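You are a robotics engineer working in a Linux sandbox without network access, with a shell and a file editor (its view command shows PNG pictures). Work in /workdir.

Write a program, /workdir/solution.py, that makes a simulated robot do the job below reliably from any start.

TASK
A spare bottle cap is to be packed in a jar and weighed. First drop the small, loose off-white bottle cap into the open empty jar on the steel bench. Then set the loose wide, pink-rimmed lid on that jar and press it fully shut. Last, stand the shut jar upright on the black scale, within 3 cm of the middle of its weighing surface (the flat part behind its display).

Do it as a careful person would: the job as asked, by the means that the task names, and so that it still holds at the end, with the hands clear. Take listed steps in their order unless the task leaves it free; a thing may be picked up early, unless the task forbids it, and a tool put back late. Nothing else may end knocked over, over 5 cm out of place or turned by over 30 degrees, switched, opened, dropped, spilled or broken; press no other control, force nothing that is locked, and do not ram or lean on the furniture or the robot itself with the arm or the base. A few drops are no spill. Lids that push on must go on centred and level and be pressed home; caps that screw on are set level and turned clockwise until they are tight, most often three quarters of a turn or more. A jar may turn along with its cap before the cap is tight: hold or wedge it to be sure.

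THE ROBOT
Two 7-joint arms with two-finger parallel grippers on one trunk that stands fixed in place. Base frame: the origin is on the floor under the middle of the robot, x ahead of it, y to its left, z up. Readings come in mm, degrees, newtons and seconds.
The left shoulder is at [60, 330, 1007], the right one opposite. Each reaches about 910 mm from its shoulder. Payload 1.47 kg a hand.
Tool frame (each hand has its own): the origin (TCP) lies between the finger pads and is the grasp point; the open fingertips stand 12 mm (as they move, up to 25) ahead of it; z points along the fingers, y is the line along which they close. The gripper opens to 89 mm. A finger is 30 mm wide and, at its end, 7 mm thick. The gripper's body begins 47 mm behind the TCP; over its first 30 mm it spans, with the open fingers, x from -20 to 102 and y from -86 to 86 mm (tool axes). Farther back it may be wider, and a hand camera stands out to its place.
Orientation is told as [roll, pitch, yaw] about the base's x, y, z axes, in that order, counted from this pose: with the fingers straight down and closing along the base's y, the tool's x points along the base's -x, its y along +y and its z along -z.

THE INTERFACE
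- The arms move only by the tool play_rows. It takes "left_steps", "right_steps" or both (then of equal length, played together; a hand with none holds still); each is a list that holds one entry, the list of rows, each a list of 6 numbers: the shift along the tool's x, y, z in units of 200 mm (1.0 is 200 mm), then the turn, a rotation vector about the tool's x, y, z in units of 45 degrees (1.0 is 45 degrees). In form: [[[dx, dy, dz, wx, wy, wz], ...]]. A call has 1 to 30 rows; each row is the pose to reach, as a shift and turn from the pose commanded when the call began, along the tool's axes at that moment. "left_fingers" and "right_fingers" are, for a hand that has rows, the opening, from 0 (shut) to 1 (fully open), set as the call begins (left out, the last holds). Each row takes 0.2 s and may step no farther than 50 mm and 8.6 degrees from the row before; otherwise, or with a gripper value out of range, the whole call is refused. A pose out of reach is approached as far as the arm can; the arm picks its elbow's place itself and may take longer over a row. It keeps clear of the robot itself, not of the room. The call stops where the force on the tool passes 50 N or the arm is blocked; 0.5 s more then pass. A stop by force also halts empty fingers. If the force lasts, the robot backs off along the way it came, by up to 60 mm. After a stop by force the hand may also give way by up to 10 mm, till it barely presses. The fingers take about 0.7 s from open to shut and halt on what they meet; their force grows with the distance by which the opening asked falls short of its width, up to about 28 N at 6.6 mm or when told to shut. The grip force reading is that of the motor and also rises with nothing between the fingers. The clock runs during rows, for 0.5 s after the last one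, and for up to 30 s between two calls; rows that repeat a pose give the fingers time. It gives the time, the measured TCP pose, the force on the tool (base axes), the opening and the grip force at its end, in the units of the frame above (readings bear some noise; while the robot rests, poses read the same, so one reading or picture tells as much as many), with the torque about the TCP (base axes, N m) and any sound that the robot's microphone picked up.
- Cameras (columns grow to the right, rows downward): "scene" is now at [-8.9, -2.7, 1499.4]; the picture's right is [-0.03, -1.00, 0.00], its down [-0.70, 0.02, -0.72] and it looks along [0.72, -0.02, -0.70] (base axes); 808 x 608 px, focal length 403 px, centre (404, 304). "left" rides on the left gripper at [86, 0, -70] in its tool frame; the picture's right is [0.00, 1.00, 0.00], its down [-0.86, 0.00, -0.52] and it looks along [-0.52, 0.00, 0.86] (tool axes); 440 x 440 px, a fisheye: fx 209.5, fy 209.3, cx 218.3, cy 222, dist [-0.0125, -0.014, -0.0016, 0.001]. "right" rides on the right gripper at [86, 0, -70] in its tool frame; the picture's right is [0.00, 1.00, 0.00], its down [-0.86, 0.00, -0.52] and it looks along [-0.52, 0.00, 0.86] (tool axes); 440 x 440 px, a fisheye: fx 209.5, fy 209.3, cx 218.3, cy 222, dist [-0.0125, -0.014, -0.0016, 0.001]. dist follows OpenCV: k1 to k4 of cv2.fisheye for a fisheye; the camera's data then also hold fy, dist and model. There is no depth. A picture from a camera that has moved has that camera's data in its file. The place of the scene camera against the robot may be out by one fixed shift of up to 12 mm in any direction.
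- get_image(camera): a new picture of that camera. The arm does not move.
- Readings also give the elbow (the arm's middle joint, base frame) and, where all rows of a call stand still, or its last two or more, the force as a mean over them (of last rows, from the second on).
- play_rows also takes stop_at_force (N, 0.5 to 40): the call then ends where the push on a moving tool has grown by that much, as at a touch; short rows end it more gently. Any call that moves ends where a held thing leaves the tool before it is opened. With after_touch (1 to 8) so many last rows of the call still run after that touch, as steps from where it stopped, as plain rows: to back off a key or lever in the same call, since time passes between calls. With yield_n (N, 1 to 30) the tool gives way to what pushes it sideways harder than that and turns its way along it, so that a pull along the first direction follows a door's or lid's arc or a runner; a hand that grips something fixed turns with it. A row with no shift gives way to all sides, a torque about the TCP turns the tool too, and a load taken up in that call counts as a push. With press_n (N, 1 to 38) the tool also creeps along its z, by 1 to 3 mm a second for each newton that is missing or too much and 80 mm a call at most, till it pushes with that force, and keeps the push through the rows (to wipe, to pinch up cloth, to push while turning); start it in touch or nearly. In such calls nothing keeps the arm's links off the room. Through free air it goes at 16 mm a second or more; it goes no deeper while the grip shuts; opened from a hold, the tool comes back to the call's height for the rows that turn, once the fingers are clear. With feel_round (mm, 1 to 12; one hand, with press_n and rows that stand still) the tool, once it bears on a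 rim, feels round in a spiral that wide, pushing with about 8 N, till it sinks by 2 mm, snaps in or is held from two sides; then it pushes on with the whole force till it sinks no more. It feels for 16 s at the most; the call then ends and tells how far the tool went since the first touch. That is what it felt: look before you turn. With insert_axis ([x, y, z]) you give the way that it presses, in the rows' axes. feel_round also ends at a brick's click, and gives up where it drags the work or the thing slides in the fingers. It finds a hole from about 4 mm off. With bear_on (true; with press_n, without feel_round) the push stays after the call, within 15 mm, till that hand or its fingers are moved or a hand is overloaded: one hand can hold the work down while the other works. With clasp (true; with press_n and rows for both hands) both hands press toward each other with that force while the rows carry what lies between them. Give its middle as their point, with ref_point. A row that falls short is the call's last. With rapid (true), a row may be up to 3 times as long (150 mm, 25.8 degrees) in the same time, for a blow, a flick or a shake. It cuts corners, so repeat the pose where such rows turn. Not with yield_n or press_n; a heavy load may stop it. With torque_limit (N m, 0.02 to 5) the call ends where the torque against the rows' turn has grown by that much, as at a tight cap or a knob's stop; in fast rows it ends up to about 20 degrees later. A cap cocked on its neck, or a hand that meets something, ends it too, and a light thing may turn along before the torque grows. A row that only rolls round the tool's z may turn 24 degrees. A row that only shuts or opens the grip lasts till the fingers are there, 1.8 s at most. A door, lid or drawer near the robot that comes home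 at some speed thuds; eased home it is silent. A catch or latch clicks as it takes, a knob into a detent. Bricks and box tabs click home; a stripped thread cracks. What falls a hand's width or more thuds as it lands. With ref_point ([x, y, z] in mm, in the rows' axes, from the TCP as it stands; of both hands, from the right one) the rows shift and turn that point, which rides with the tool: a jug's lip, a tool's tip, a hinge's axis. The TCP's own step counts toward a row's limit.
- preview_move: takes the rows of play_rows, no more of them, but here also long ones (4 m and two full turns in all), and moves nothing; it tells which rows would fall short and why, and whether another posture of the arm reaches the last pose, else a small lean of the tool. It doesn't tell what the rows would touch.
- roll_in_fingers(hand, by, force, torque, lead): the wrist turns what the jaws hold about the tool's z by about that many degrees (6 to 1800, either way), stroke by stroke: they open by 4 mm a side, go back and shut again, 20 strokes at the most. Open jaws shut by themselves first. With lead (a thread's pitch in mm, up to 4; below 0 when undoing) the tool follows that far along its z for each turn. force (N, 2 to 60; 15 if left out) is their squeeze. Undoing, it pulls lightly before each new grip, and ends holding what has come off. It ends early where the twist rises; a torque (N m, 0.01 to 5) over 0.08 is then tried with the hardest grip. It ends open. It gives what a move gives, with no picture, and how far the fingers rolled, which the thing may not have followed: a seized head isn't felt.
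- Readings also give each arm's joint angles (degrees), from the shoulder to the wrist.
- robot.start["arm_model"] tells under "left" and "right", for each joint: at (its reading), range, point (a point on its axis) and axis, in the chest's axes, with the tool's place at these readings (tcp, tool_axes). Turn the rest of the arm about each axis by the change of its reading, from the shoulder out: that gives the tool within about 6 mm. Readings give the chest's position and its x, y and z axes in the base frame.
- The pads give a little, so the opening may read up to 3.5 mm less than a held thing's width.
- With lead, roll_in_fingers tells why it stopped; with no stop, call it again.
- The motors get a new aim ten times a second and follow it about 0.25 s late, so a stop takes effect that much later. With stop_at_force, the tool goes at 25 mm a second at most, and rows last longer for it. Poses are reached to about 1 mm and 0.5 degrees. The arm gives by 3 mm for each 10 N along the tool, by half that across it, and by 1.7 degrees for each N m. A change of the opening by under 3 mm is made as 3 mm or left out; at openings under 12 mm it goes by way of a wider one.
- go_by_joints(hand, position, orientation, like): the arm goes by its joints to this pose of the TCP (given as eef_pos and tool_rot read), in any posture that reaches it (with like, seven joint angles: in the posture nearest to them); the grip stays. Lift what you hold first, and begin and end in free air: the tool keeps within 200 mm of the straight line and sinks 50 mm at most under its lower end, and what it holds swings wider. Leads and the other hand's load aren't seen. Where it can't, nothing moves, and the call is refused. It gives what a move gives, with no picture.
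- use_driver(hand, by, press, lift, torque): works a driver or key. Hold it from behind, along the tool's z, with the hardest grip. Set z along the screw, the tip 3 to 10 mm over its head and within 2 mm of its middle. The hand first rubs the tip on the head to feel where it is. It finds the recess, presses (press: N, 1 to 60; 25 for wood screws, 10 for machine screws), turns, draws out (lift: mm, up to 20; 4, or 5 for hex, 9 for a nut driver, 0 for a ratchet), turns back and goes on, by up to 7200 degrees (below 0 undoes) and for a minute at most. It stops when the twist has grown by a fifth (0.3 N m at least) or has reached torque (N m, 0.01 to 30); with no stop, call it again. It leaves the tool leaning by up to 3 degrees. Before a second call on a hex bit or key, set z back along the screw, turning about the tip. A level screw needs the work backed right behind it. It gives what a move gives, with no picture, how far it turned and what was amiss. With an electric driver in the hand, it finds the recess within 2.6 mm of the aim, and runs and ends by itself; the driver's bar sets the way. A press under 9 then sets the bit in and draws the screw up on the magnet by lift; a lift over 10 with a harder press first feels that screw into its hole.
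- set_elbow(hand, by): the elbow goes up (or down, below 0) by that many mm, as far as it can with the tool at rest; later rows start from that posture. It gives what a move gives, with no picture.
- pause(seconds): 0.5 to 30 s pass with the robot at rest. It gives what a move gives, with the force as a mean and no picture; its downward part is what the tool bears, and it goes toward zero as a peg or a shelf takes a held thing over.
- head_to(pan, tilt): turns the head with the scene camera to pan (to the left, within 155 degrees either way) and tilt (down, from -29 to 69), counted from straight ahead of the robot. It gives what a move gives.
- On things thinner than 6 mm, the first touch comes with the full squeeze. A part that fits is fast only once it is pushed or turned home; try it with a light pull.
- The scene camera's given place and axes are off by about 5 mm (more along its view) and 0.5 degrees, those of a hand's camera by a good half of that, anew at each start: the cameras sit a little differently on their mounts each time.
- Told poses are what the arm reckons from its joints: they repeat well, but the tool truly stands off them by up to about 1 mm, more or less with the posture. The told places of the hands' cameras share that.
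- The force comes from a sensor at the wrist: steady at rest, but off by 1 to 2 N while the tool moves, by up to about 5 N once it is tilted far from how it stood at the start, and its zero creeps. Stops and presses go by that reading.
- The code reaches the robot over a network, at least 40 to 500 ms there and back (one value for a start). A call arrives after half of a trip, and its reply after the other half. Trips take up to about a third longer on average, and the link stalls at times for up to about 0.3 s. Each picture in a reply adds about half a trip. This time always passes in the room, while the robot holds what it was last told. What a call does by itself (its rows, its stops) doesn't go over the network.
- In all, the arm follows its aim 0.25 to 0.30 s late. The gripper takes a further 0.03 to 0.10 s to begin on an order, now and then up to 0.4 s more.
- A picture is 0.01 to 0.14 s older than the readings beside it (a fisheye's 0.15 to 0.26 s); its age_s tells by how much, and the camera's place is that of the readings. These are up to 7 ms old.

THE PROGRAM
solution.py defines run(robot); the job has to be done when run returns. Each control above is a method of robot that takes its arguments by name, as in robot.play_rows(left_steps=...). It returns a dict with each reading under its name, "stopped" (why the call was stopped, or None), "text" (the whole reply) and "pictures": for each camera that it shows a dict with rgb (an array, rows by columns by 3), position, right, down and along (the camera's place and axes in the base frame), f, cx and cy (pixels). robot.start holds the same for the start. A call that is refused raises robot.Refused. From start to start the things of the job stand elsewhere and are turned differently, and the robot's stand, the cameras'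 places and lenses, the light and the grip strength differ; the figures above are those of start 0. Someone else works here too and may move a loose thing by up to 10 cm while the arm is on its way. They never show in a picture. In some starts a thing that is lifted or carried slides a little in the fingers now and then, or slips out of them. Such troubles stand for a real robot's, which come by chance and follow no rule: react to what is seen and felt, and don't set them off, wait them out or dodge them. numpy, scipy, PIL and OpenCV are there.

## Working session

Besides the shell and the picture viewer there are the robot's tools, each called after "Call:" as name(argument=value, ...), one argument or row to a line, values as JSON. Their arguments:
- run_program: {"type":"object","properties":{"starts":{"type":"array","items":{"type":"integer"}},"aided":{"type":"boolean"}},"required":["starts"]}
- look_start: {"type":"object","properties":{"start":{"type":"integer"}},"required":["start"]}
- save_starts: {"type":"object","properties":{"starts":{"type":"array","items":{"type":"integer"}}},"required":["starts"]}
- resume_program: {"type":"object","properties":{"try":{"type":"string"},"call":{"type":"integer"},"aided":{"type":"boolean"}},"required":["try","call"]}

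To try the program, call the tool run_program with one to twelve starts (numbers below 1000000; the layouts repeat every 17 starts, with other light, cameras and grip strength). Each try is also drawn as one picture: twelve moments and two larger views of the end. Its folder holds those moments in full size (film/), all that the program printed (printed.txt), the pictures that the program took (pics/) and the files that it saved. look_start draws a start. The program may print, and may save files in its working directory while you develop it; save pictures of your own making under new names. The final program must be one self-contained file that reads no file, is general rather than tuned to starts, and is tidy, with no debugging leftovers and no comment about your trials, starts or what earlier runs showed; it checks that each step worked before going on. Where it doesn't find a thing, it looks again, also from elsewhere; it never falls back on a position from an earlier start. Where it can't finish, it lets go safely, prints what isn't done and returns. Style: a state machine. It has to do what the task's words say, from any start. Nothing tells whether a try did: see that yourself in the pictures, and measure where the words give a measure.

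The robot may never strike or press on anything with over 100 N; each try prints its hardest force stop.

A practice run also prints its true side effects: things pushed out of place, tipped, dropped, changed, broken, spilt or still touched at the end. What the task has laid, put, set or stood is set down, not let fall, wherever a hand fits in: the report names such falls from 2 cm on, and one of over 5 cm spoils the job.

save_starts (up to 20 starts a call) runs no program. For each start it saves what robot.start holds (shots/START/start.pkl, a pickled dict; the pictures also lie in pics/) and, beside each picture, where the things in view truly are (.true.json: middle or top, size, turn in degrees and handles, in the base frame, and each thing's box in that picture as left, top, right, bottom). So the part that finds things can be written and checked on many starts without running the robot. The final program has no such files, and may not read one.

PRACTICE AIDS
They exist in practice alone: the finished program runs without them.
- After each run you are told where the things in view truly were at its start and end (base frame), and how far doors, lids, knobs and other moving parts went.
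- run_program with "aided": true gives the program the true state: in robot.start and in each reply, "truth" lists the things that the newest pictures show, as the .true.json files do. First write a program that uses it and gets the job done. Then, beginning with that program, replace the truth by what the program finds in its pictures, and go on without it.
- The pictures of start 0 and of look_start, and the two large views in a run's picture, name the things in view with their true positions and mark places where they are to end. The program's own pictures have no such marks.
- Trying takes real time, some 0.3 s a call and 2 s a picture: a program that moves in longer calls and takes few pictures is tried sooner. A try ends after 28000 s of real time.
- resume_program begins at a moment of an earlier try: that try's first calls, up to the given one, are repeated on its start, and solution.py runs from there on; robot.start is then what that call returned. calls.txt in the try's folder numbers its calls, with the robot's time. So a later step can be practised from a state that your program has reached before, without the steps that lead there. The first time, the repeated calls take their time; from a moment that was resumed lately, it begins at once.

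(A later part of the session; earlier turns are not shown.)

Call:
run_program(
  starts=[0,1,2,4,5],
  aided=true,
)

```text
start 0: the program ran to its end; ended at 54 s after 36 calls; force stops 0; side effects: used cream jar is still touched; picture: runs/005_start0/film.png
truly, at the start (base frame, mm): aloe gel cap middle [570.0, -252.0, 889.0], turned 180.0 degrees; used cream jar middle [547.0, -4.0, 905.0], turned -95.0 degrees; kitchen scale pan top [666.0, 148.0, 898.0], turned -90.0 degrees; lid middle [638.0, -362.0, 1081.0], turned -85.0 degrees; aloe gel flip lid middle [570.0, -252.0, 902.0], turned to -0.0 degrees (shut 0.0, open 150.0); mouthwash bottle middle [638.0, -362.0, 986.0], turned -85.0 degrees; lid middle [580.0, -152.0, 885.0], turned 180.0 degrees; kitchen scale tare button middle [562.0, 93.0, 899.0], slid to -0.0 (shut 0.0, open 2.0); shampoo bottle flip lid middle [770.0, -272.0, 1080.0], turned to -0.0 degrees (shut 0.0, open 150.0); kitchen scale middle [648.0, 148.0, 889.0], turned -90.0 degrees; shampoo bottle middle [770.0, -272.0, 977.0], turned 180.0 degrees
truly, at the end (base frame, mm): aloe gel cap middle [570.0, -252.0, 889.0], turned 180.0 degrees; used cream jar middle [549.0, -3.0, 942.0], turned -99.0 degrees; kitchen scale pan top [666.0, 148.0, 898.0], turned -90.0 degrees; lid middle [577.0, -84.0, 885.0], turned 156.0 degrees; kitchen scale tare button middle [562.0, 93.0, 899.0], slid to -0.0 (shut 0.0, open 2.0); kitchen scale middle [648.0, 148.0, 889.0], turned -90.0 degrees; aloe gel flip lid middle [570.0, -252.0, 902.0], turned to -0.0 degrees (shut 0.0, open 150.0); right bench drawer middle [666.0, -157.0, 770.0], slid to 0.0 (shut 0.0, open 360.0); middle bench drawer middle [666.0, 230.0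, 770.0], slid to 0.0 (shut 0.0, open 360.0); weighing dish middle [838.0, 148.0, 889.0], turned 180.0 degrees; shampoo bottle middle [770.0, -272.0, 977.0], turned 180.0 degrees; mouthwash bottle middle [638.0, -362.0, 986.0], turned -85.0 degrees; lid middle [638.0, -362.0, 1081.0], turned -85.0 degrees; toothpaste box middle [960.0, 148.0, 899.0], turned -87.0 degrees; kitchen roll middle [990.0, -20.0, 995.0], turned 180.0 degrees; stacking box middle [678.0, 518.0, 970.0], turned -90.0 degrees
truly, parts that move: aloe gel flip lid turns from 0 (shut) to 150 (open) degrees: -0 at the start, -0 to -0 on the way, -0 at the end; kitchen scale tare button slides from 0 (shut) to 2 (open) mm: -0 at the start, -0 to -0 on the way, -0 at the end; shampoo bottle flip lid turns from 0 (shut) to 150 (open) degrees: -0 at the start, -0 to -0 on the way, -0 at the end; right bench drawer slides from 0 (shut) to 360 (open) mm: 0 at the start, 0 to 0 on the way, 0 at the end; middle bench drawer slides from 0 (shut) to 360 (open) mm: 0 at the start, 0 to 0 on the way, 0 at the end
2, -43.3, 77.5, -120.7] stop None clk 24.1 pics [] 1.9s
     [('lid', [577.0, -84.0, 885.0], 0), ('used', [547.0, -4.0, 905.0], 0)]
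5 [546.0, -3.9, 921.4] [0.1, 0.1, 0.2] [0.3, 0.3, 0.0] [-0.04, 0.04, 0.0] 0.0
     [('lid', [577.0, -84.0, 885.0], 0), ('used', [547.0, -4.0, 905.0], 0)]
10 [547.1, -3.9, 908.4] [-0.2, -0.2, 0.1] [-1.1, -3.0, 12.3] [-0.13, 0.18, 0.03] 0.0
     [('lid', [577.0, -84.0, 885.0], 0), ('used', [547.0, -4.0, 904.0], 0)]
15 [547.1, -3.9, 908.4] [-0.3, -0.2, 0.1] [-1.5, -3.7, 14.0] [-0.14, 0.19, 0.05] 0.0
     [('lid', [577.0, -84.0, 885.0], 0), ('used', [547.0, -4.0, 904.0], 0)]
20 [547.1, -3.8, 908.4] [-0.2, -0.3, 0.1] [-3.2, -5.8, 20.5] [-0.21, 0.28, 0.05] 0.0
     [('lid', [577.0, -84.0, 885.0], 0), ('used', [547.0, -4.0, 904.0], 0)]
25 [547.4, -3.0, 908.4] [-0.2, -0.3, 0.1] [-4.1, -7.2, 25.2] [-0.23, 0.35, 0.06] 0.0
     [('lid', [577.0, -84.0, 885.0], 0), ('used', [547.0, -3.0, 904.0], 0)]
30 [547.4, -3.0, 908.3] [-0.1, -0.3, 0.1] [-5.3, -8.0, 29.9] [-0.24, 0.4, 0.04] 0.0
     [('lid', [577.0, -84.0, 885.0], 0), ('used', [547.0, -3.0, 904.0], 0)]
36 [547.4, -2.9, 908.3] [-0.1, -0.4, 0.2] [-6.9, -10.2, 36.4] [-0.3, 0.46, 0.07] 0.0
     [('lid', [577.0, -84.0, 885.0], 0), ('used', [548.0, -3.0, 904.0], 0)]
right -> [547.4  -2.9 923.3] got [547.5, -2.8, 908.4] [-0.1, -0.2, 0.2] F [0.0, -1.4, 11.7] T [-0.09, 0.17, 0.05] gap 0.0 gf 22.3 j [164.7, -47.5, -110.3, 90.3, -45.9, 74.9, -119.3] stop None clk 41.8 pics [] 1.9s
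right -> [547.5  -2.8 916.4] got [546.8, -3.6, 909.4] [-0.3, -0.2, 0.1] F [0.1, 0.2, -0.2] T [-0.03, 0.02, 0.0] gap 0.0 gf 22.0 j [164.7, -47.4, -110.2, 90.3, -45.9, 75.3, -119.2] stop None clk 43.7 pics [] 1.2s
     [('lid', [577.0, -84.0, 885.0], 0), ('used', [546.0, -4.0, 905.0], 0)]
right -> [547.5  -2.8 888.4] got [546.8, -3.5, 908.4] [-0.3, -0.1, 0.1] F [0.1, -0.4, 0.4] T [0.03, 0.02, 0.0] gap 0.0 gf 22.6 j [164.7, -47.5, -110.2, 90.3, -46.0, 75.3, -119.1] stop stopped in row 3 (right hand): the force on the tool changed by as much as was asked; the commanded pose now lies on the row's line, as far along as the tool got clk 45.1 pics [] 0.6s
right grip 1 got [546.3, -3.1, 909.6] F [0.4, 0.3, 2.5] gap 16.8 gf 0.0 stop None clk 51.4
right -> [547.5  -2.8 948.4] got [547.5, -3.4, 947.0] [-0.1, -0.3, 0.2] F [0.3, 0.1, -0.3] T [-0.01, 0.03, 0.0] gap 16.8 gf 0.1 j [164.4, -45.9, -107.5, 86.8, -44.4, 79.8, -120.3] stop None clk 53.6 pics [] 1.4s
     [('lid', [577.0, -84.0, 885.0], 0), ('used', [549.0, -3.0, 942.0], 1)]

start 1: the program ran to its end; ended at 40 s after 36 calls; force stops 0; side effects: none; picture: runs/005_start1/film.png
truly, at the start (base frame, mm): aloe gel cap middle [570.0, -260.0, 889.0], turned 180.0 degrees; used cream jar middle [585.0, -23.0, 905.0], turned -134.0 degrees; kitchen scale pan top [666.0, 140.0, 898.0], turned -90.0 degrees; kitchen scale tare button middle [562.0, 85.0, 899.0], slid to -0.0 (shut 0.0, open 2.0); kitchen scale middle [648.0, 140.0, 889.0], turned -90.0 degrees; lid middle [638.0, -370.0, 1081.0], turned -85.0 degrees; lid middle [580.0, -160.0, 885.0], turned 180.0 degrees; aloe gel flip lid middle [570.0, -260.0, 902.0], turned to -0.0 degrees (shut 0.0, open 150.0); mouthwash bottle middle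 [638.0, -370.0, 986.0], turned -85.0 degrees
truly, at the end (base frame, mm): aloe gel cap middle [570.0, -260.0, 889.0], turned 180.0 degrees; used cream jar middle [587.0, -23.0, 905.0], turned -134.0 degrees; kitchen scale pan top [666.0, 140.0, 898.0], turned -90.0 degrees; lid middle [587.0, -23.0, 928.0], turned 179.0 degrees; kitchen scale tare button middle [562.0, 85.0, 899.0], slid to -0.0 (shut 0.0, open 2.0); kitchen scale middle [648.0, 140.0, 889.0], turned -90.0 degrees; aloe gel flip lid middle [570.0, -260.0, 902.0], turned to -0.0 degrees (shut 0.0, open 150.0); right bench drawer middle [666.0, -207.0, 770.0], slid to 0.0 (shut 0.0, open 360.0); middle bench drawer middle [666.0, 180.0, 770.0], slid to 0.0 (shut 0.0, open 360.0); weighing dish middle [838.0, 140.0, 889.0], turned 180.0 degrees; shampoo bottle middle [770.0, -280.0, 977.0], turned 180.0 degrees; shampoo bottle flip lid middle [770.0, -280.0, 1080.0], turned to -0.0 degrees (shut 0.0, open 150.0); mouthwash bottle middle [638.0, -370.0, 986.0], turned -85.0 degrees; lid middle [638.0, -370.0, 1081.0], turned -85.0 degrees; toothpaste box middle [960.0, 140.0, 899.0], turned -87.0 degrees; kitchen roll middle [990.0, -70.0, 995.0], turned 180.0 degrees
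truly, parts that move: kitchen scale tare button slides from 0 (shut) to 2 (open) mm: -0 at the start, -0 to -0 on the way, -0 at the end; aloe gel flip lid turns from 0 (shut) to 150 (open) degrees: -0 at the start, -0 to -0 on the way, -0 at the end; right bench drawer slides from 0 (shut) to 360 (open) mm: 0 at the start, 0 to 0 on the way, 0 at the end; shampoo bottle flip lid turns from 0 (shut) to 150 (open) degrees: -0 at the start, -0 to -0 on the way, -0 at the end; middle bench drawer slides from 0 (shut) to 360 (open) mm: 0 at the start, 0 to 0 on the way, 0 at the end
 -22.7, 948.6] [0.0, 0.0, 0.0] [-0.4, -0.3, 4.1] [-0.08, 0.08, 0.01] 72.0
     [('lid', [588.0, -23.0, 933.0], 3), ('used', [585.0, -23.0, 905.0], 0)]
10 [588.9, -22.4, 947.7] [-0.3, -0.4, 0.0] [-0.5, -0.3, 9.4] [-0.24, 0.07, 0.0] 72.0
     [('lid', [589.0, -23.0, 932.0], 5), ('used', [585.0, -23.0, 904.0], 0)]
15 [589.8, -22.3, 946.7] [-0.3, -0.7, 0.0] [-0.5, -0.3, 14.5] [-0.31, 0.08, 0.02] 72.0
     [('lid', [589.0, -23.0, 931.0], 7), ('used', [586.0, -23.0, 904.0], 0)]
20 [590.7, -21.6, 945.8] [0.0, -1.0, 0.1] [-2.7, -1.2, 19.4] [-0.17, 0.09, 0.01] 72.0
     [('lid', [590.0, -22.0, 931.0], 8), ('used', [587.0, -23.0, 904.0], 0)]
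25 [591.2, -21.5, 938.0] [0.3, -1.1, 0.1] [-0.3, 0.1, 17.0] [0.04, 0.02, 0.02] 72.0
     [('lid', [590.0, -22.0, 931.0], 7), ('used', [587.0, -22.0, 904.0], 0)]
30 [592.1, -21.6, 923.5] [0.4, -1.3, 0.0] [0.4, 0.3, 20.7] [0.01, 0.0, 0.02] 71.5
     [('lid', [591.0, -22.0, 931.0], 7), ('used', [587.0, -22.0, 904.0], 0)]
36 [591.4, -21.7, 898.6] [0.1, -1.0, -0.1] [-8.8, -3.6, 32.1] [-0.29, 0.37, -0.05] 68.7
   | ['heard: snap'] ['stopped', 'text', 'clock', 'chest position', 'chest axes', 'head pan, tilt', 'heard', 'truth', 'pictures']
     [('lid', [588.0, -22.0, 928.0], 0), ('used', [588.0, -22.0, 904.0], 0)]
right -> [591.4 -21.7 913.6] got [591.3, -21.7, 898.7] [0.1, -1.0, 0.0] F [3.0, 1.0, 9.5] T [-0.04, 0.03, 0.04] gap 68.7 gf 24.8 j [58.0, 36.0, -37.0, 85.9, 22.6, 64.9, -163.1] stop None clk 34.3 pics [] 1.9s
right -> [591.3 -21.7 906.7] got [588.7, -22.9, 899.1] [-0.3, -0.3, 0.1] F [-0.3, 0.3, 0.7] T [0.02, -0.03, 0.01] gap 68.5 gf 25.3 j [57.8, 35.9, -36.8, 85.6, 22.3, 65.8, -163.0] stop None clk 36.1 pics [] 1.4s
     [('lid', [586.0, -23.0, 929.0], 1), ('used', [586.0, -23.0, 905.0], 1)]
right -> [591.3 -21.7 878.7] got [589.2, -23.1, 899.1] [-0.3, -0.3, 0.0] F [-0.2, -0.3, 0.6] T [0.01, -0.01, 0.0] gap 68.5 gf 25.4 j [57.6, 36.0, -36.6, 85.5, 22.1, 65.9, -162.9] stop stopped in row 3 (right hand): the force on the tool changed by as much as was asked; the commanded pose now lies on the row's line, as far along as the tool got clk 37.3 pics [] 0.9s
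right grip 1 got [589.1, -23.1, 899.0] F [0.1, -0.1, 0.0] gap 88.8 gf 0.0 stop None clk 38.3
right -> [591.3 -21.7 938.7] got [590.7, -21.8, 938.5] [-0.3, -0.3, 0.0] F [-0.1, 0.0, -0.3] T [0.0, -0.01, 0.01] gap 88.8 gf 0.1 j [56.6, 34.3, -36.5, 80.9, 20.3, 71.3, -161.6] stop None clk 40.3 pics [] 0.8s
     [('lid', [587.0, -23.0, 928.0], 0), ('used', [587.0, -23.0, 905.0], 0)]

start 2: the program ran to its end; ended at 42 s after 36 calls; force stops 0; side effects: none; picture: runs/005_start2/film.png
truly, at the start (base frame, mm): aloe gel cap middle [570.0, -289.0, 889.0], turned 180.0 degrees; used cream jar middle [618.0, -31.0, 905.0], turned -109.0 degrees; kitchen scale pan top [666.0, 111.0, 898.0], turned -90.0 degrees; kitchen scale tare button middle [562.0, 56.0, 899.0], slid to -0.0 (shut 0.0, open 2.0); kitchen scale middle [648.0, 111.0, 889.0], turned -90.0 degrees; lid middle [638.0, -399.0, 1081.0], turned -85.0 degrees; aloe gel flip lid middle [570.0, -289.0, 902.0], turned to -0.0 degrees (shut 0.0, open 150.0); lid middle [580.0, -189.0, 885.0], turned 180.0 degrees; mouthwash bottle middle [638.0, -399.0, 986.0], turned -85.0 degrees
truly, at the end (base frame, mm): aloe gel cap middle [570.0, -289.0, 889.0], turned 180.0 degrees; used cream jar middle [617.0, -35.0, 905.0], turned -109.0 degrees; kitchen scale pan top [666.0, 114.0, 898.0], turned -91.0 degrees; lid middle [617.0, -35.0, 928.0], turned 180.0 degrees; kitchen scale tare button middle [561.0, 60.0, 899.0], slid to -0.0 (shut 0.0, open 2.0); kitchen scale middle [648.0, 114.0, 889.0], turned -91.0 degrees; right bench drawer middle [666.0, -207.0, 770.0], slid to 0.0 (shut 0.0, open 360.0); weighing dish middle [838.0, 111.0, 889.0], turned 180.0 degrees; aloe gel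 flip lid middle [570.0, -289.0, 902.0], turned to -0.0 degrees (shut 0.0, open 150.0); middle bench drawer middle [666.0, 180.0, 770.0], slid to 0.0 (shut 0.0, open 360.0); shampoo bottle middle [770.0, -309.0, 977.0], turned 180.0 degrees; shampoo bottle flip lid middle [770.0, -309.0, 1080.0], turned to -0.0 degrees (shut 0.0, open 150.0); toothpaste box middle [960.0, 111.0, 899.0], turned -87.0 degrees; mouthwash bottle middle [638.0, -399.0, 986.0], turned -85.0 degrees; kitchen roll middle [990.0, -70.0, 995.0], turned 180.0 degrees; lid middle [638.0, -399.0, 1081.0], turned -85.0 degrees
truly, parts that move: kitchen scale tare button slides from 0 (shut) to 2 (open) mm: -0 at the start, -0 to -0 on the way, -0 at the end; aloe gel flip lid turns from 0 (shut) to 150 (open) degrees: -0 at the start, -0 to -0 on the way, -0 at the end; right bench drawer slides from 0 (shut) to 360 (open) mm: 0 at the start, 0 to 0 on the way, 0 at the end; shampoo bottle flip lid turns from 0 (shut) to 150 (open) degrees: -0 at the start, -0 to -0 on the way, -0 at the end; middle bench drawer slides from 0 (shut) to 360 (open) mm: 0 at the start, 0 to 0 on the way, 0 at the end
9.0] [0.0, -0.2, -0.1] [0.9, 0.0, 3.7] [-0.08, 0.02, 0.02] 72.1
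     [('lid', [618.0, -28.0, 933.0], 1), ('used', [618.0, -31.0, 904.0], 0)]
10 [618.1, -27.6, 948.8] [-0.1, -0.3, -0.1] [-0.7, -0.5, 10.2] [-0.22, 0.1, 0.01] 72.1
     [('lid', [618.0, -28.0, 933.0], 1), ('used', [618.0, -31.0, 904.0], 0)]
15 [618.7, -27.7, 948.7] [-0.3, -0.6, 0.0] [-1.8, 0.0, 15.1] [-0.31, 0.11, -0.02] 72.1
     [('lid', [619.0, -28.0, 933.0], 1), ('used', [619.0, -31.0, 904.0], 0)]
20 [619.3, -27.5, 948.2] [-0.3, -0.9, 0.0] [-1.9, -0.4, 19.5] [-0.39, 0.08, -0.01] 72.1
     [('lid', [620.0, -28.0, 933.0], 1), ('used', [619.0, -31.0, 904.0], 0)]
25 [620.6, -27.0, 940.5] [0.9, -1.1, 0.0] [-1.9, -1.5, 22.0] [0.21, 0.05, 0.02] 72.4
     [('lid', [621.0, -27.0, 931.0], 8), ('used', [620.0, -30.0, 904.0], 1)]
30 [621.4, -26.6, 927.5] [1.0, -1.2, 0.0] [-0.5, -1.0, 21.9] [0.26, 0.04, 0.03] 72.1
     [('lid', [621.0, -27.0, 931.0], 8), ('used', [620.0, -30.0, 904.0], 0)]
36 [620.8, -27.2, 900.1] [0.2, -1.1, -0.2] [-4.2, -2.3, 22.6] [-0.1, 0.05, 0.0] 68.7
   | ['heard: snap'] ['stopped', 'text', 'clock', 'chest position', 'chest axes', 'head pan, tilt', 'heard', 'truth', 'pictures']
     [('lid', [620.0, -28.0, 928.0], 0), ('used', [620.0, -28.0, 904.0], 0)]
right -> [620.8 -27.2 915.1] got [618.9, -28.0, 900.5] [-0.1, -0.5, -0.1] F [0.1, -0.1, 4.0] T [0.07, -0.05, 0.01] gap 68.3 gf 26.3 j [48.0, 38.7, -28.0, 77.8, 18.2, 67.6, -161.5] stop None clk 35.0 pics [] 1.8s
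right -> [618.9 -28.  908.5] got [617.7, -28.3, 904.8] [-0.3, -0.1, -0.1] F [0.1, -0.1, -0.5] T [0.0, 0.01, 0.0] gap 68.3 gf 26.2 j [47.9, 38.5, -28.0, 77.3, 17.9, 68.6, -161.2] stop None clk 36.8 pics [] 1.3s
     [('lid', [617.0, -28.0, 933.0], 1), ('used', [617.0, -29.0, 909.0], 1)]
right -> [618.9 -28.  880.5] got [618.4, -27.9, 900.8] [-0.2, -0.2, -0.1] F [-0.1, -0.5, 0.7] T [0.06, -0.02, 0.0] gap 68.3 gf 26.8 j [47.7, 38.8, -27.6, 77.4, 17.9, 68.1, -161.2] stop stopped in row 5 (right hand): the force on the tool changed by as much as was asked; the commanded pose now lies on the row's line, as far along as the tool got clk 38.5 pics [] 1.3s
right grip 1 got [618.5, -29.5, 900.3] F [-0.2, -2.6, -0.6] gap 88.4 gf 0.0 stop None clk 39.4
right -> [618.9 -28.  940.5] got [618.7, -26.8, 941.0] [-0.2, -0.2, -0.1] F [0.0, 0.0, -0.1] T [-0.01, 0.01, 0.0] gap 88.7 gf 0.0 j [46.8, 37.3, -27.3, 72.8, 16.6, 73.7, -160.2] stop None clk 41.6 pics [] 1.3s
     [('lid', [617.0, -35.0, 928.0], 0), ('used', [617.0, -35.0, 905.0], 0)]

start 4: the program ran to its end; ended at 41 s after 36 calls; force stops 0; side effects: none; picture: runs/005_start4/film.png
truly, at the start (base frame, mm): aloe gel cap middle [570.0, -299.0, 889.0], turned 180.0 degrees; used cream jar middle [622.0, -97.0, 905.0], turned 53.0 degrees; kitchen scale pan top [666.0, 101.0, 898.0], turned -90.0 degrees; kitchen scale tare button middle [562.0, 46.0, 899.0], slid to -0.0 (shut 0.0, open 2.0); lid middle [638.0, -409.0, 1081.0], turned -85.0 degrees; kitchen scale middle [648.0, 101.0, 889.0], turned -90.0 degrees; aloe gel flip lid middle [570.0, -299.0, 902.0], turned to -0.0 degrees (shut 0.0, open 150.0); lid middle [580.0, -199.0, 885.0], turned 180.0 degrees
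truly, at the end (base frame, mm): aloe gel cap middle [570.0, -299.0, 889.0], turned 180.0 degrees; used cream jar middle [623.0, -96.0, 905.0], turned 55.0 degrees; kitchen scale pan top [666.0, 101.0, 898.0], turned -90.0 degrees; lid middle [626.0, -96.0, 932.0], turned 177.0 degrees; kitchen scale tare button middle [562.0, 46.0, 899.0], slid to -0.0 (shut 0.0, open 2.0); kitchen scale middle [648.0, 101.0, 889.0], turned -90.0 degrees; aloe gel flip lid middle [570.0, -299.0, 902.0], turned to -0.0 degrees (shut 0.0, open 150.0); right bench drawer middle [666.0, -257.0, 770.0], slid to 0.0 (shut 0.0, open 360.0); shampoo bottle middle [770.0, -319.0, 977.0], turned 180.0 degrees; middle bench drawer middle [666.0, 130.0, 770.0], slid to 0.0 (shut 0.0, open 360.0); weighing dish middle [838.0, 101.0, 889.0], turned 180.0 degrees; shampoo bottle flip lid middle [770.0, -319.0, 1080.0], turned to -0.0 degrees (shut 0.0, open 150.0); mouthwash bottle middle [638.0, -409.0, 986.0], turned -85.0 degrees; lid middle [638.0, -409.0, 1081.0], turned -85.0 degrees; kitchen roll middle [990.0, -120.0, 995.0], turned 180.0 degrees; toothpaste box middle [960.0, 101.0, 899.0], turned -87.0 degrees
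truly, parts that move: kitchen scale tare button slides from 0 (shut) to 2 (open) mm: -0 at the start, -0 to -0 on the way, -0 at the end; aloe gel flip lid turns from 0 (shut) to 150 (open) degrees: -0 at the start, -0 to -0 on the way, -0 at the end; right bench drawer slides from 0 (shut) to 360 (open) mm: 0 at the start, 0 to 0 on the way, 0 at the end; shampoo bottle flip lid turns from 0 (shut) to 150 (open) degrees: -0 at the start, -0 to -0 on the way, -0 at the end; middle bench drawer slides from 0 (shut) to 360 (open) mm: 0 at the start, 0 to 0 on the way, 0 at the end
long as the tool got clk 18.9 pics [] 1.2s
     [('lid', [626.0, -96.0, 934.0], 1), ('used', [622.0, -97.0, 905.0], 0)]
5 [626.4, -96.4, 948.6] [0.1, 0.0, 0.0] [-0.7, -0.1, 4.4] [0.02, 0.08, 0.02] 72.2
     [('lid', [626.0, -96.0, 933.0], 2), ('used', [622.0, -97.0, 904.0], 0)]
10 [627.0, -96.9, 947.1] [0.0, -0.3, 0.0] [-0.9, -0.6, 9.5] [-0.09, 0.09, 0.02] 72.2
     [('lid', [627.0, -97.0, 931.0], 8), ('used', [622.0, -97.0, 904.0], 0)]
15 [627.7, -97.1, 946.6] [0.1, -0.7, 0.0] [-1.5, -0.8, 15.4] [-0.11, 0.07, 0.02] 72.2
     [('lid', [628.0, -97.0, 931.0], 9), ('used', [623.0, -97.0, 904.0], 0)]
20 [628.7, -96.7, 946.3] [0.3, -1.0, 0.0] [-1.7, -0.9, 19.6] [-0.1, 0.03, 0.03] 72.2
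     [('lid', [629.0, -96.0, 931.0], 9), ('used', [623.0, -97.0, 904.0], 0)]
25 [629.0, -96.5, 937.6] [0.4, -1.1, -0.1] [-0.4, -1.0, 20.0] [-0.02, 0.0, 0.03] 72.2
     [('lid', [629.0, -96.0, 931.0], 9), ('used', [623.0, -96.0, 904.0], 0)]
30 [629.6, -95.3, 919.1] [0.5, -1.1, 0.0] [-0.2, -0.3, 19.2] [0.0, 0.02, 0.01] 71.8
     [('lid', [629.0, -95.0, 931.0], 9), ('used', [624.0, -96.0, 904.0], 0)]
36 [629.0, -95.5, 899.9] [0.1, -1.1, 0.0] [-8.4, -2.6, 33.5] [-0.24, 0.25, -0.02] 69.8
     [('lid', [628.0, -96.0, 931.0], 7), ('used', [624.0, -95.0, 904.0], 0)]
right -> [629.  -95.5 914.9] got [629.0, -95.5, 900.2] [0.1, -0.7, 0.0] F [1.7, 0.6, 12.2] T [-0.15, -0.02, -0.02] gap 69.8 gf 22.0 j [43.7, 33.9, -28.0, 85.4, 16.8, 64.1, -167.4] stop None clk 34.4 pics [] 1.7s
right -> [629.  -95.5 908.2] got [626.8, -96.2, 900.7] [0.0, -0.3, 0.0] F [0.2, -0.3, 4.2] T [-0.06, -0.05, -0.02] gap 69.8 gf 21.6 j [43.6, 33.7, -27.9, 85.5, 16.6, 64.7, -167.4] stop None clk 36.2 pics [] 1.5s
     [('lid', [626.0, -96.0, 932.0], 7), ('used', [623.0, -96.0, 905.0], 0)]
right -> [629.  -95.5 880.2] got [626.2, -96.1, 901.4] [0.0, 0.0, 0.0] F [0.2, -0.1, 1.6] T [-0.01, -0.04, 0.0] gap 69.8 gf 21.3 j [43.4, 33.7, -27.6, 85.3, 16.4, 65.1, -167.3] stop stopped in row 3 (right hand): the force on the tool changed by as much as was asked; the commanded pose now lies on the row's line, as far along as the tool got clk 37.4 pics [] 1.0s
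right grip 1 got [625.9, -97.0, 900.2] F [0.0, 0.0, 0.2] gap 88.9 gf 0.1 stop None clk 38.4
right -> [629.  -95.5 940.2] got [628.2, -95.2, 940.2] [0.0, 0.0, 0.0] F [0.0, 0.1, -0.2] T [-0.03, -0.01, -0.01] gap 88.9 gf 0.0 j [42.4, 32.4, -27.4, 80.6, 15.1, 70.7, -166.3] stop None clk 40.6 pics [] 1.0s
     [('lid', [626.0, -96.0, 932.0], 5), ('used', [623.0, -96.0, 905.0], 0)]

start 5: the program ran to its end; ended at 43 s after 36 calls; force stops 0; side effects: none; picture: runs/005_start5/film.png
truly, at the start (base frame, mm): aloe gel cap middle [570.0, -321.0, 889.0], turned 180.0 degrees; used cream jar middle [616.0, -78.0, 905.0], turned 116.0 degrees; kitchen scale pan top [666.0, 79.0, 898.0], turned -90.0 degrees; kitchen scale tare button middle [562.0, 24.0, 899.0], slid to -0.0 (shut 0.0, open 2.0); kitchen scale middle [648.0, 79.0, 889.0], turned -90.0 degrees; lid middle [638.0, -431.0, 1081.0], turned -85.0 degrees; aloe gel flip lid middle [570.0, -321.0, 902.0], turned to -0.0 degrees (shut 0.0, open 150.0); lid middle [580.0, -221.0, 885.0], turned 180.0 degrees
truly, at the end (base frame, mm): aloe gel cap middle [570.0, -321.0, 889.0], turned 180.0 degrees; used cream jar middle [618.0, -77.0, 905.0], turned 116.0 degrees; kitchen scale pan top [666.0, 79.0, 898.0], turned -90.0 degrees; lid middle [618.0, -73.0, 932.0], turned 173.0 degrees; kitchen scale tare button middle [562.0, 24.0, 899.0], slid to -0.0 (shut 0.0, open 2.0); kitchen scale middle [648.0, 79.0, 889.0], turned -90.0 degrees; aloe gel flip lid middle [570.0, -321.0, 902.0], turned to -0.0 degrees (shut 0.0, open 150.0); weighing dish middle [838.0, 79.0, 889.0], turned 180.0 degrees; right bench drawer middle [666.0, -257.0, 770.0], slid to 0.0 (shut 0.0, open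 360.0); middle bench drawer middle [666.0, 130.0, 770.0], slid to 0.0 (shut 0.0, open 360.0); shampoo bottle middle [770.0, -341.0, 977.0], turned 180.0 degrees; shampoo bottle flip lid middle [770.0, -341.0, 1080.0], turned to -0.0 degrees (shut 0.0, open 150.0); mouthwash bottle middle [638.0, -431.0, 986.0], turned -85.0 degrees; lid middle [638.0, -431.0, 1081.0], turned -85.0 degrees; kitchen roll middle [990.0, -120.0, 995.0], turned 180.0 degrees; toothpaste box middle [960.0, 79.0, 899.0], turned -87.0 degrees
truly, parts that move: kitchen scale tare button slides from 0 (shut) to 2 (open) mm: -0 at the start, -0 to -0 on the way, -0 at the end; aloe gel flip lid turns from 0 (shut) to 150 (open) degrees: -0 at the start, -0 to -0 on the way, -0 at the end; right bench drawer slides from 0 (shut) to 360 (open) mm: 0 at the start, 0 to 0 on the way, 0 at the end; shampoo bottle flip lid turns from 0 (shut) to 150 (open) degrees: -0 at the start, -0 to -0 on the way, -0 at the end; middle bench drawer slides from 0 (shut) to 360 (open) mm: 0 at the start, 0 to 0 on the way, 0 at the end
.9 pics [] 1.2s
     [('lid', [616.0, -72.0, 934.0], 0), ('used', [616.0, -78.0, 905.0], 0)]
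5 [616.2, -72.7, 949.6] [0.1, -0.4, -0.1] [-0.8, -0.5, 5.4] [-0.13, 0.05, -0.01] 71.7
     [('lid', [616.0, -72.0, 934.0], 0), ('used', [616.0, -78.0, 904.0], 0)]
10 [616.4, -72.5, 949.4] [0.0, -0.3, -0.1] [-1.1, -0.8, 10.6] [-0.24, 0.07, -0.01] 71.7
     [('lid', [616.0, -72.0, 934.0], 0), ('used', [616.0, -78.0, 904.0], 0)]
15 [616.9, -72.3, 949.4] [-0.1, -0.5, -0.2] [-2.0, -1.1, 14.3] [-0.31, 0.05, -0.02] 71.7
     [('lid', [617.0, -72.0, 933.0], 0), ('used', [617.0, -78.0, 904.0], 0)]
20 [617.9, -72.0, 947.1] [0.0, -0.9, -0.1] [-1.3, -0.6, 18.4] [-0.37, 0.03, -0.02] 71.7
     [('lid', [618.0, -71.0, 933.0], 2), ('used', [617.0, -78.0, 904.0], 0)]
25 [618.6, -71.7, 947.1] [-0.1, -1.1, -0.2] [-3.5, -1.2, 25.2] [-0.54, 0.07, -0.05] 71.7
     [('lid', [618.0, -71.0, 933.0], 3), ('used', [618.0, -78.0, 904.0], 0)]
30 [618.9, -71.6, 946.6] [-0.4, -1.4, -0.3] [-3.6, -1.1, 29.8] [-0.81, 0.09, -0.07] 71.7
     [('lid', [619.0, -71.0, 933.0], 3), ('used', [619.0, -77.0, 904.0], 0)]
36 [620.5, -72.1, 946.1] [-1.1, -1.6, -0.4] [-4.3, -1.9, 36.0] [-1.23, 0.18, -0.13] 71.7
     [('lid', [620.0, -72.0, 933.0], 5), ('used', [620.0, -78.0, 905.0], 2)]
right -> [620.5 -72.1 961.1] got [620.0, -73.0, 946.7] [-0.4, -1.1, -0.1] F [0.8, -0.7, 17.1] T [-0.59, -0.07, 0.03] gap 71.7 gf 22.8 j [41.7, 30.9, -22.8, 80.8, 11.4, 69.8, -161.8] stop None clk 36.7 pics [] 1.8s
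right -> [620.  -73.  954.7] got [618.4, -73.4, 947.3] [-0.1, -0.7, 0.0] F [2.3, -0.4, 8.5] T [-0.29, -0.08, 0.07] gap 71.7 gf 23.0 j [41.4, 30.7, -22.5, 80.9, 11.6, 70.1, -162.0] stop None clk 38.6 pics [] 1.5s
     [('lid', [618.0, -73.0, 934.0], 4), ('used', [618.0, -78.0, 906.0], 3)]
right -> [620.  -73.  926.7] got [618.9, -72.8, 947.4] [-0.3, -0.7, -0.2] F [-0.2, 0.0, 1.1] T [-0.05, -0.03, 0.0] gap 71.7 gf 22.9 j [41.3, 30.9, -22.3, 80.5, 11.4, 70.4, -161.7] stop stopped in row 3 (right hand): the force on the tool changed by as much as was asked; the commanded pose now lies on the row's line, as far along as the tool got clk 39.9 pics [] 0.8s
right grip 1 got [618.9, -72.8, 947.3] F [-0.1, 0.0, -0.1] gap 88.7 gf 0.0 stop None clk 41.0
right -> [620.  -73.  986.7] got [620.3, -73.4, 986.6] [-0.3, -0.7, -0.1] F [-0.1, 0.0, 0.0] T [0.0, 0.0, 0.0] gap 88.7 gf 0.1 j [40.2, 30.3, -21.9, 74.7, 10.6, 76.5, -161.2] stop None clk 43.0 pics [] 0.8s
     [('lid', [618.0, -73.0, 932.0], 9), ('used', [618.0, -77.0, 905.0], 0)]
```

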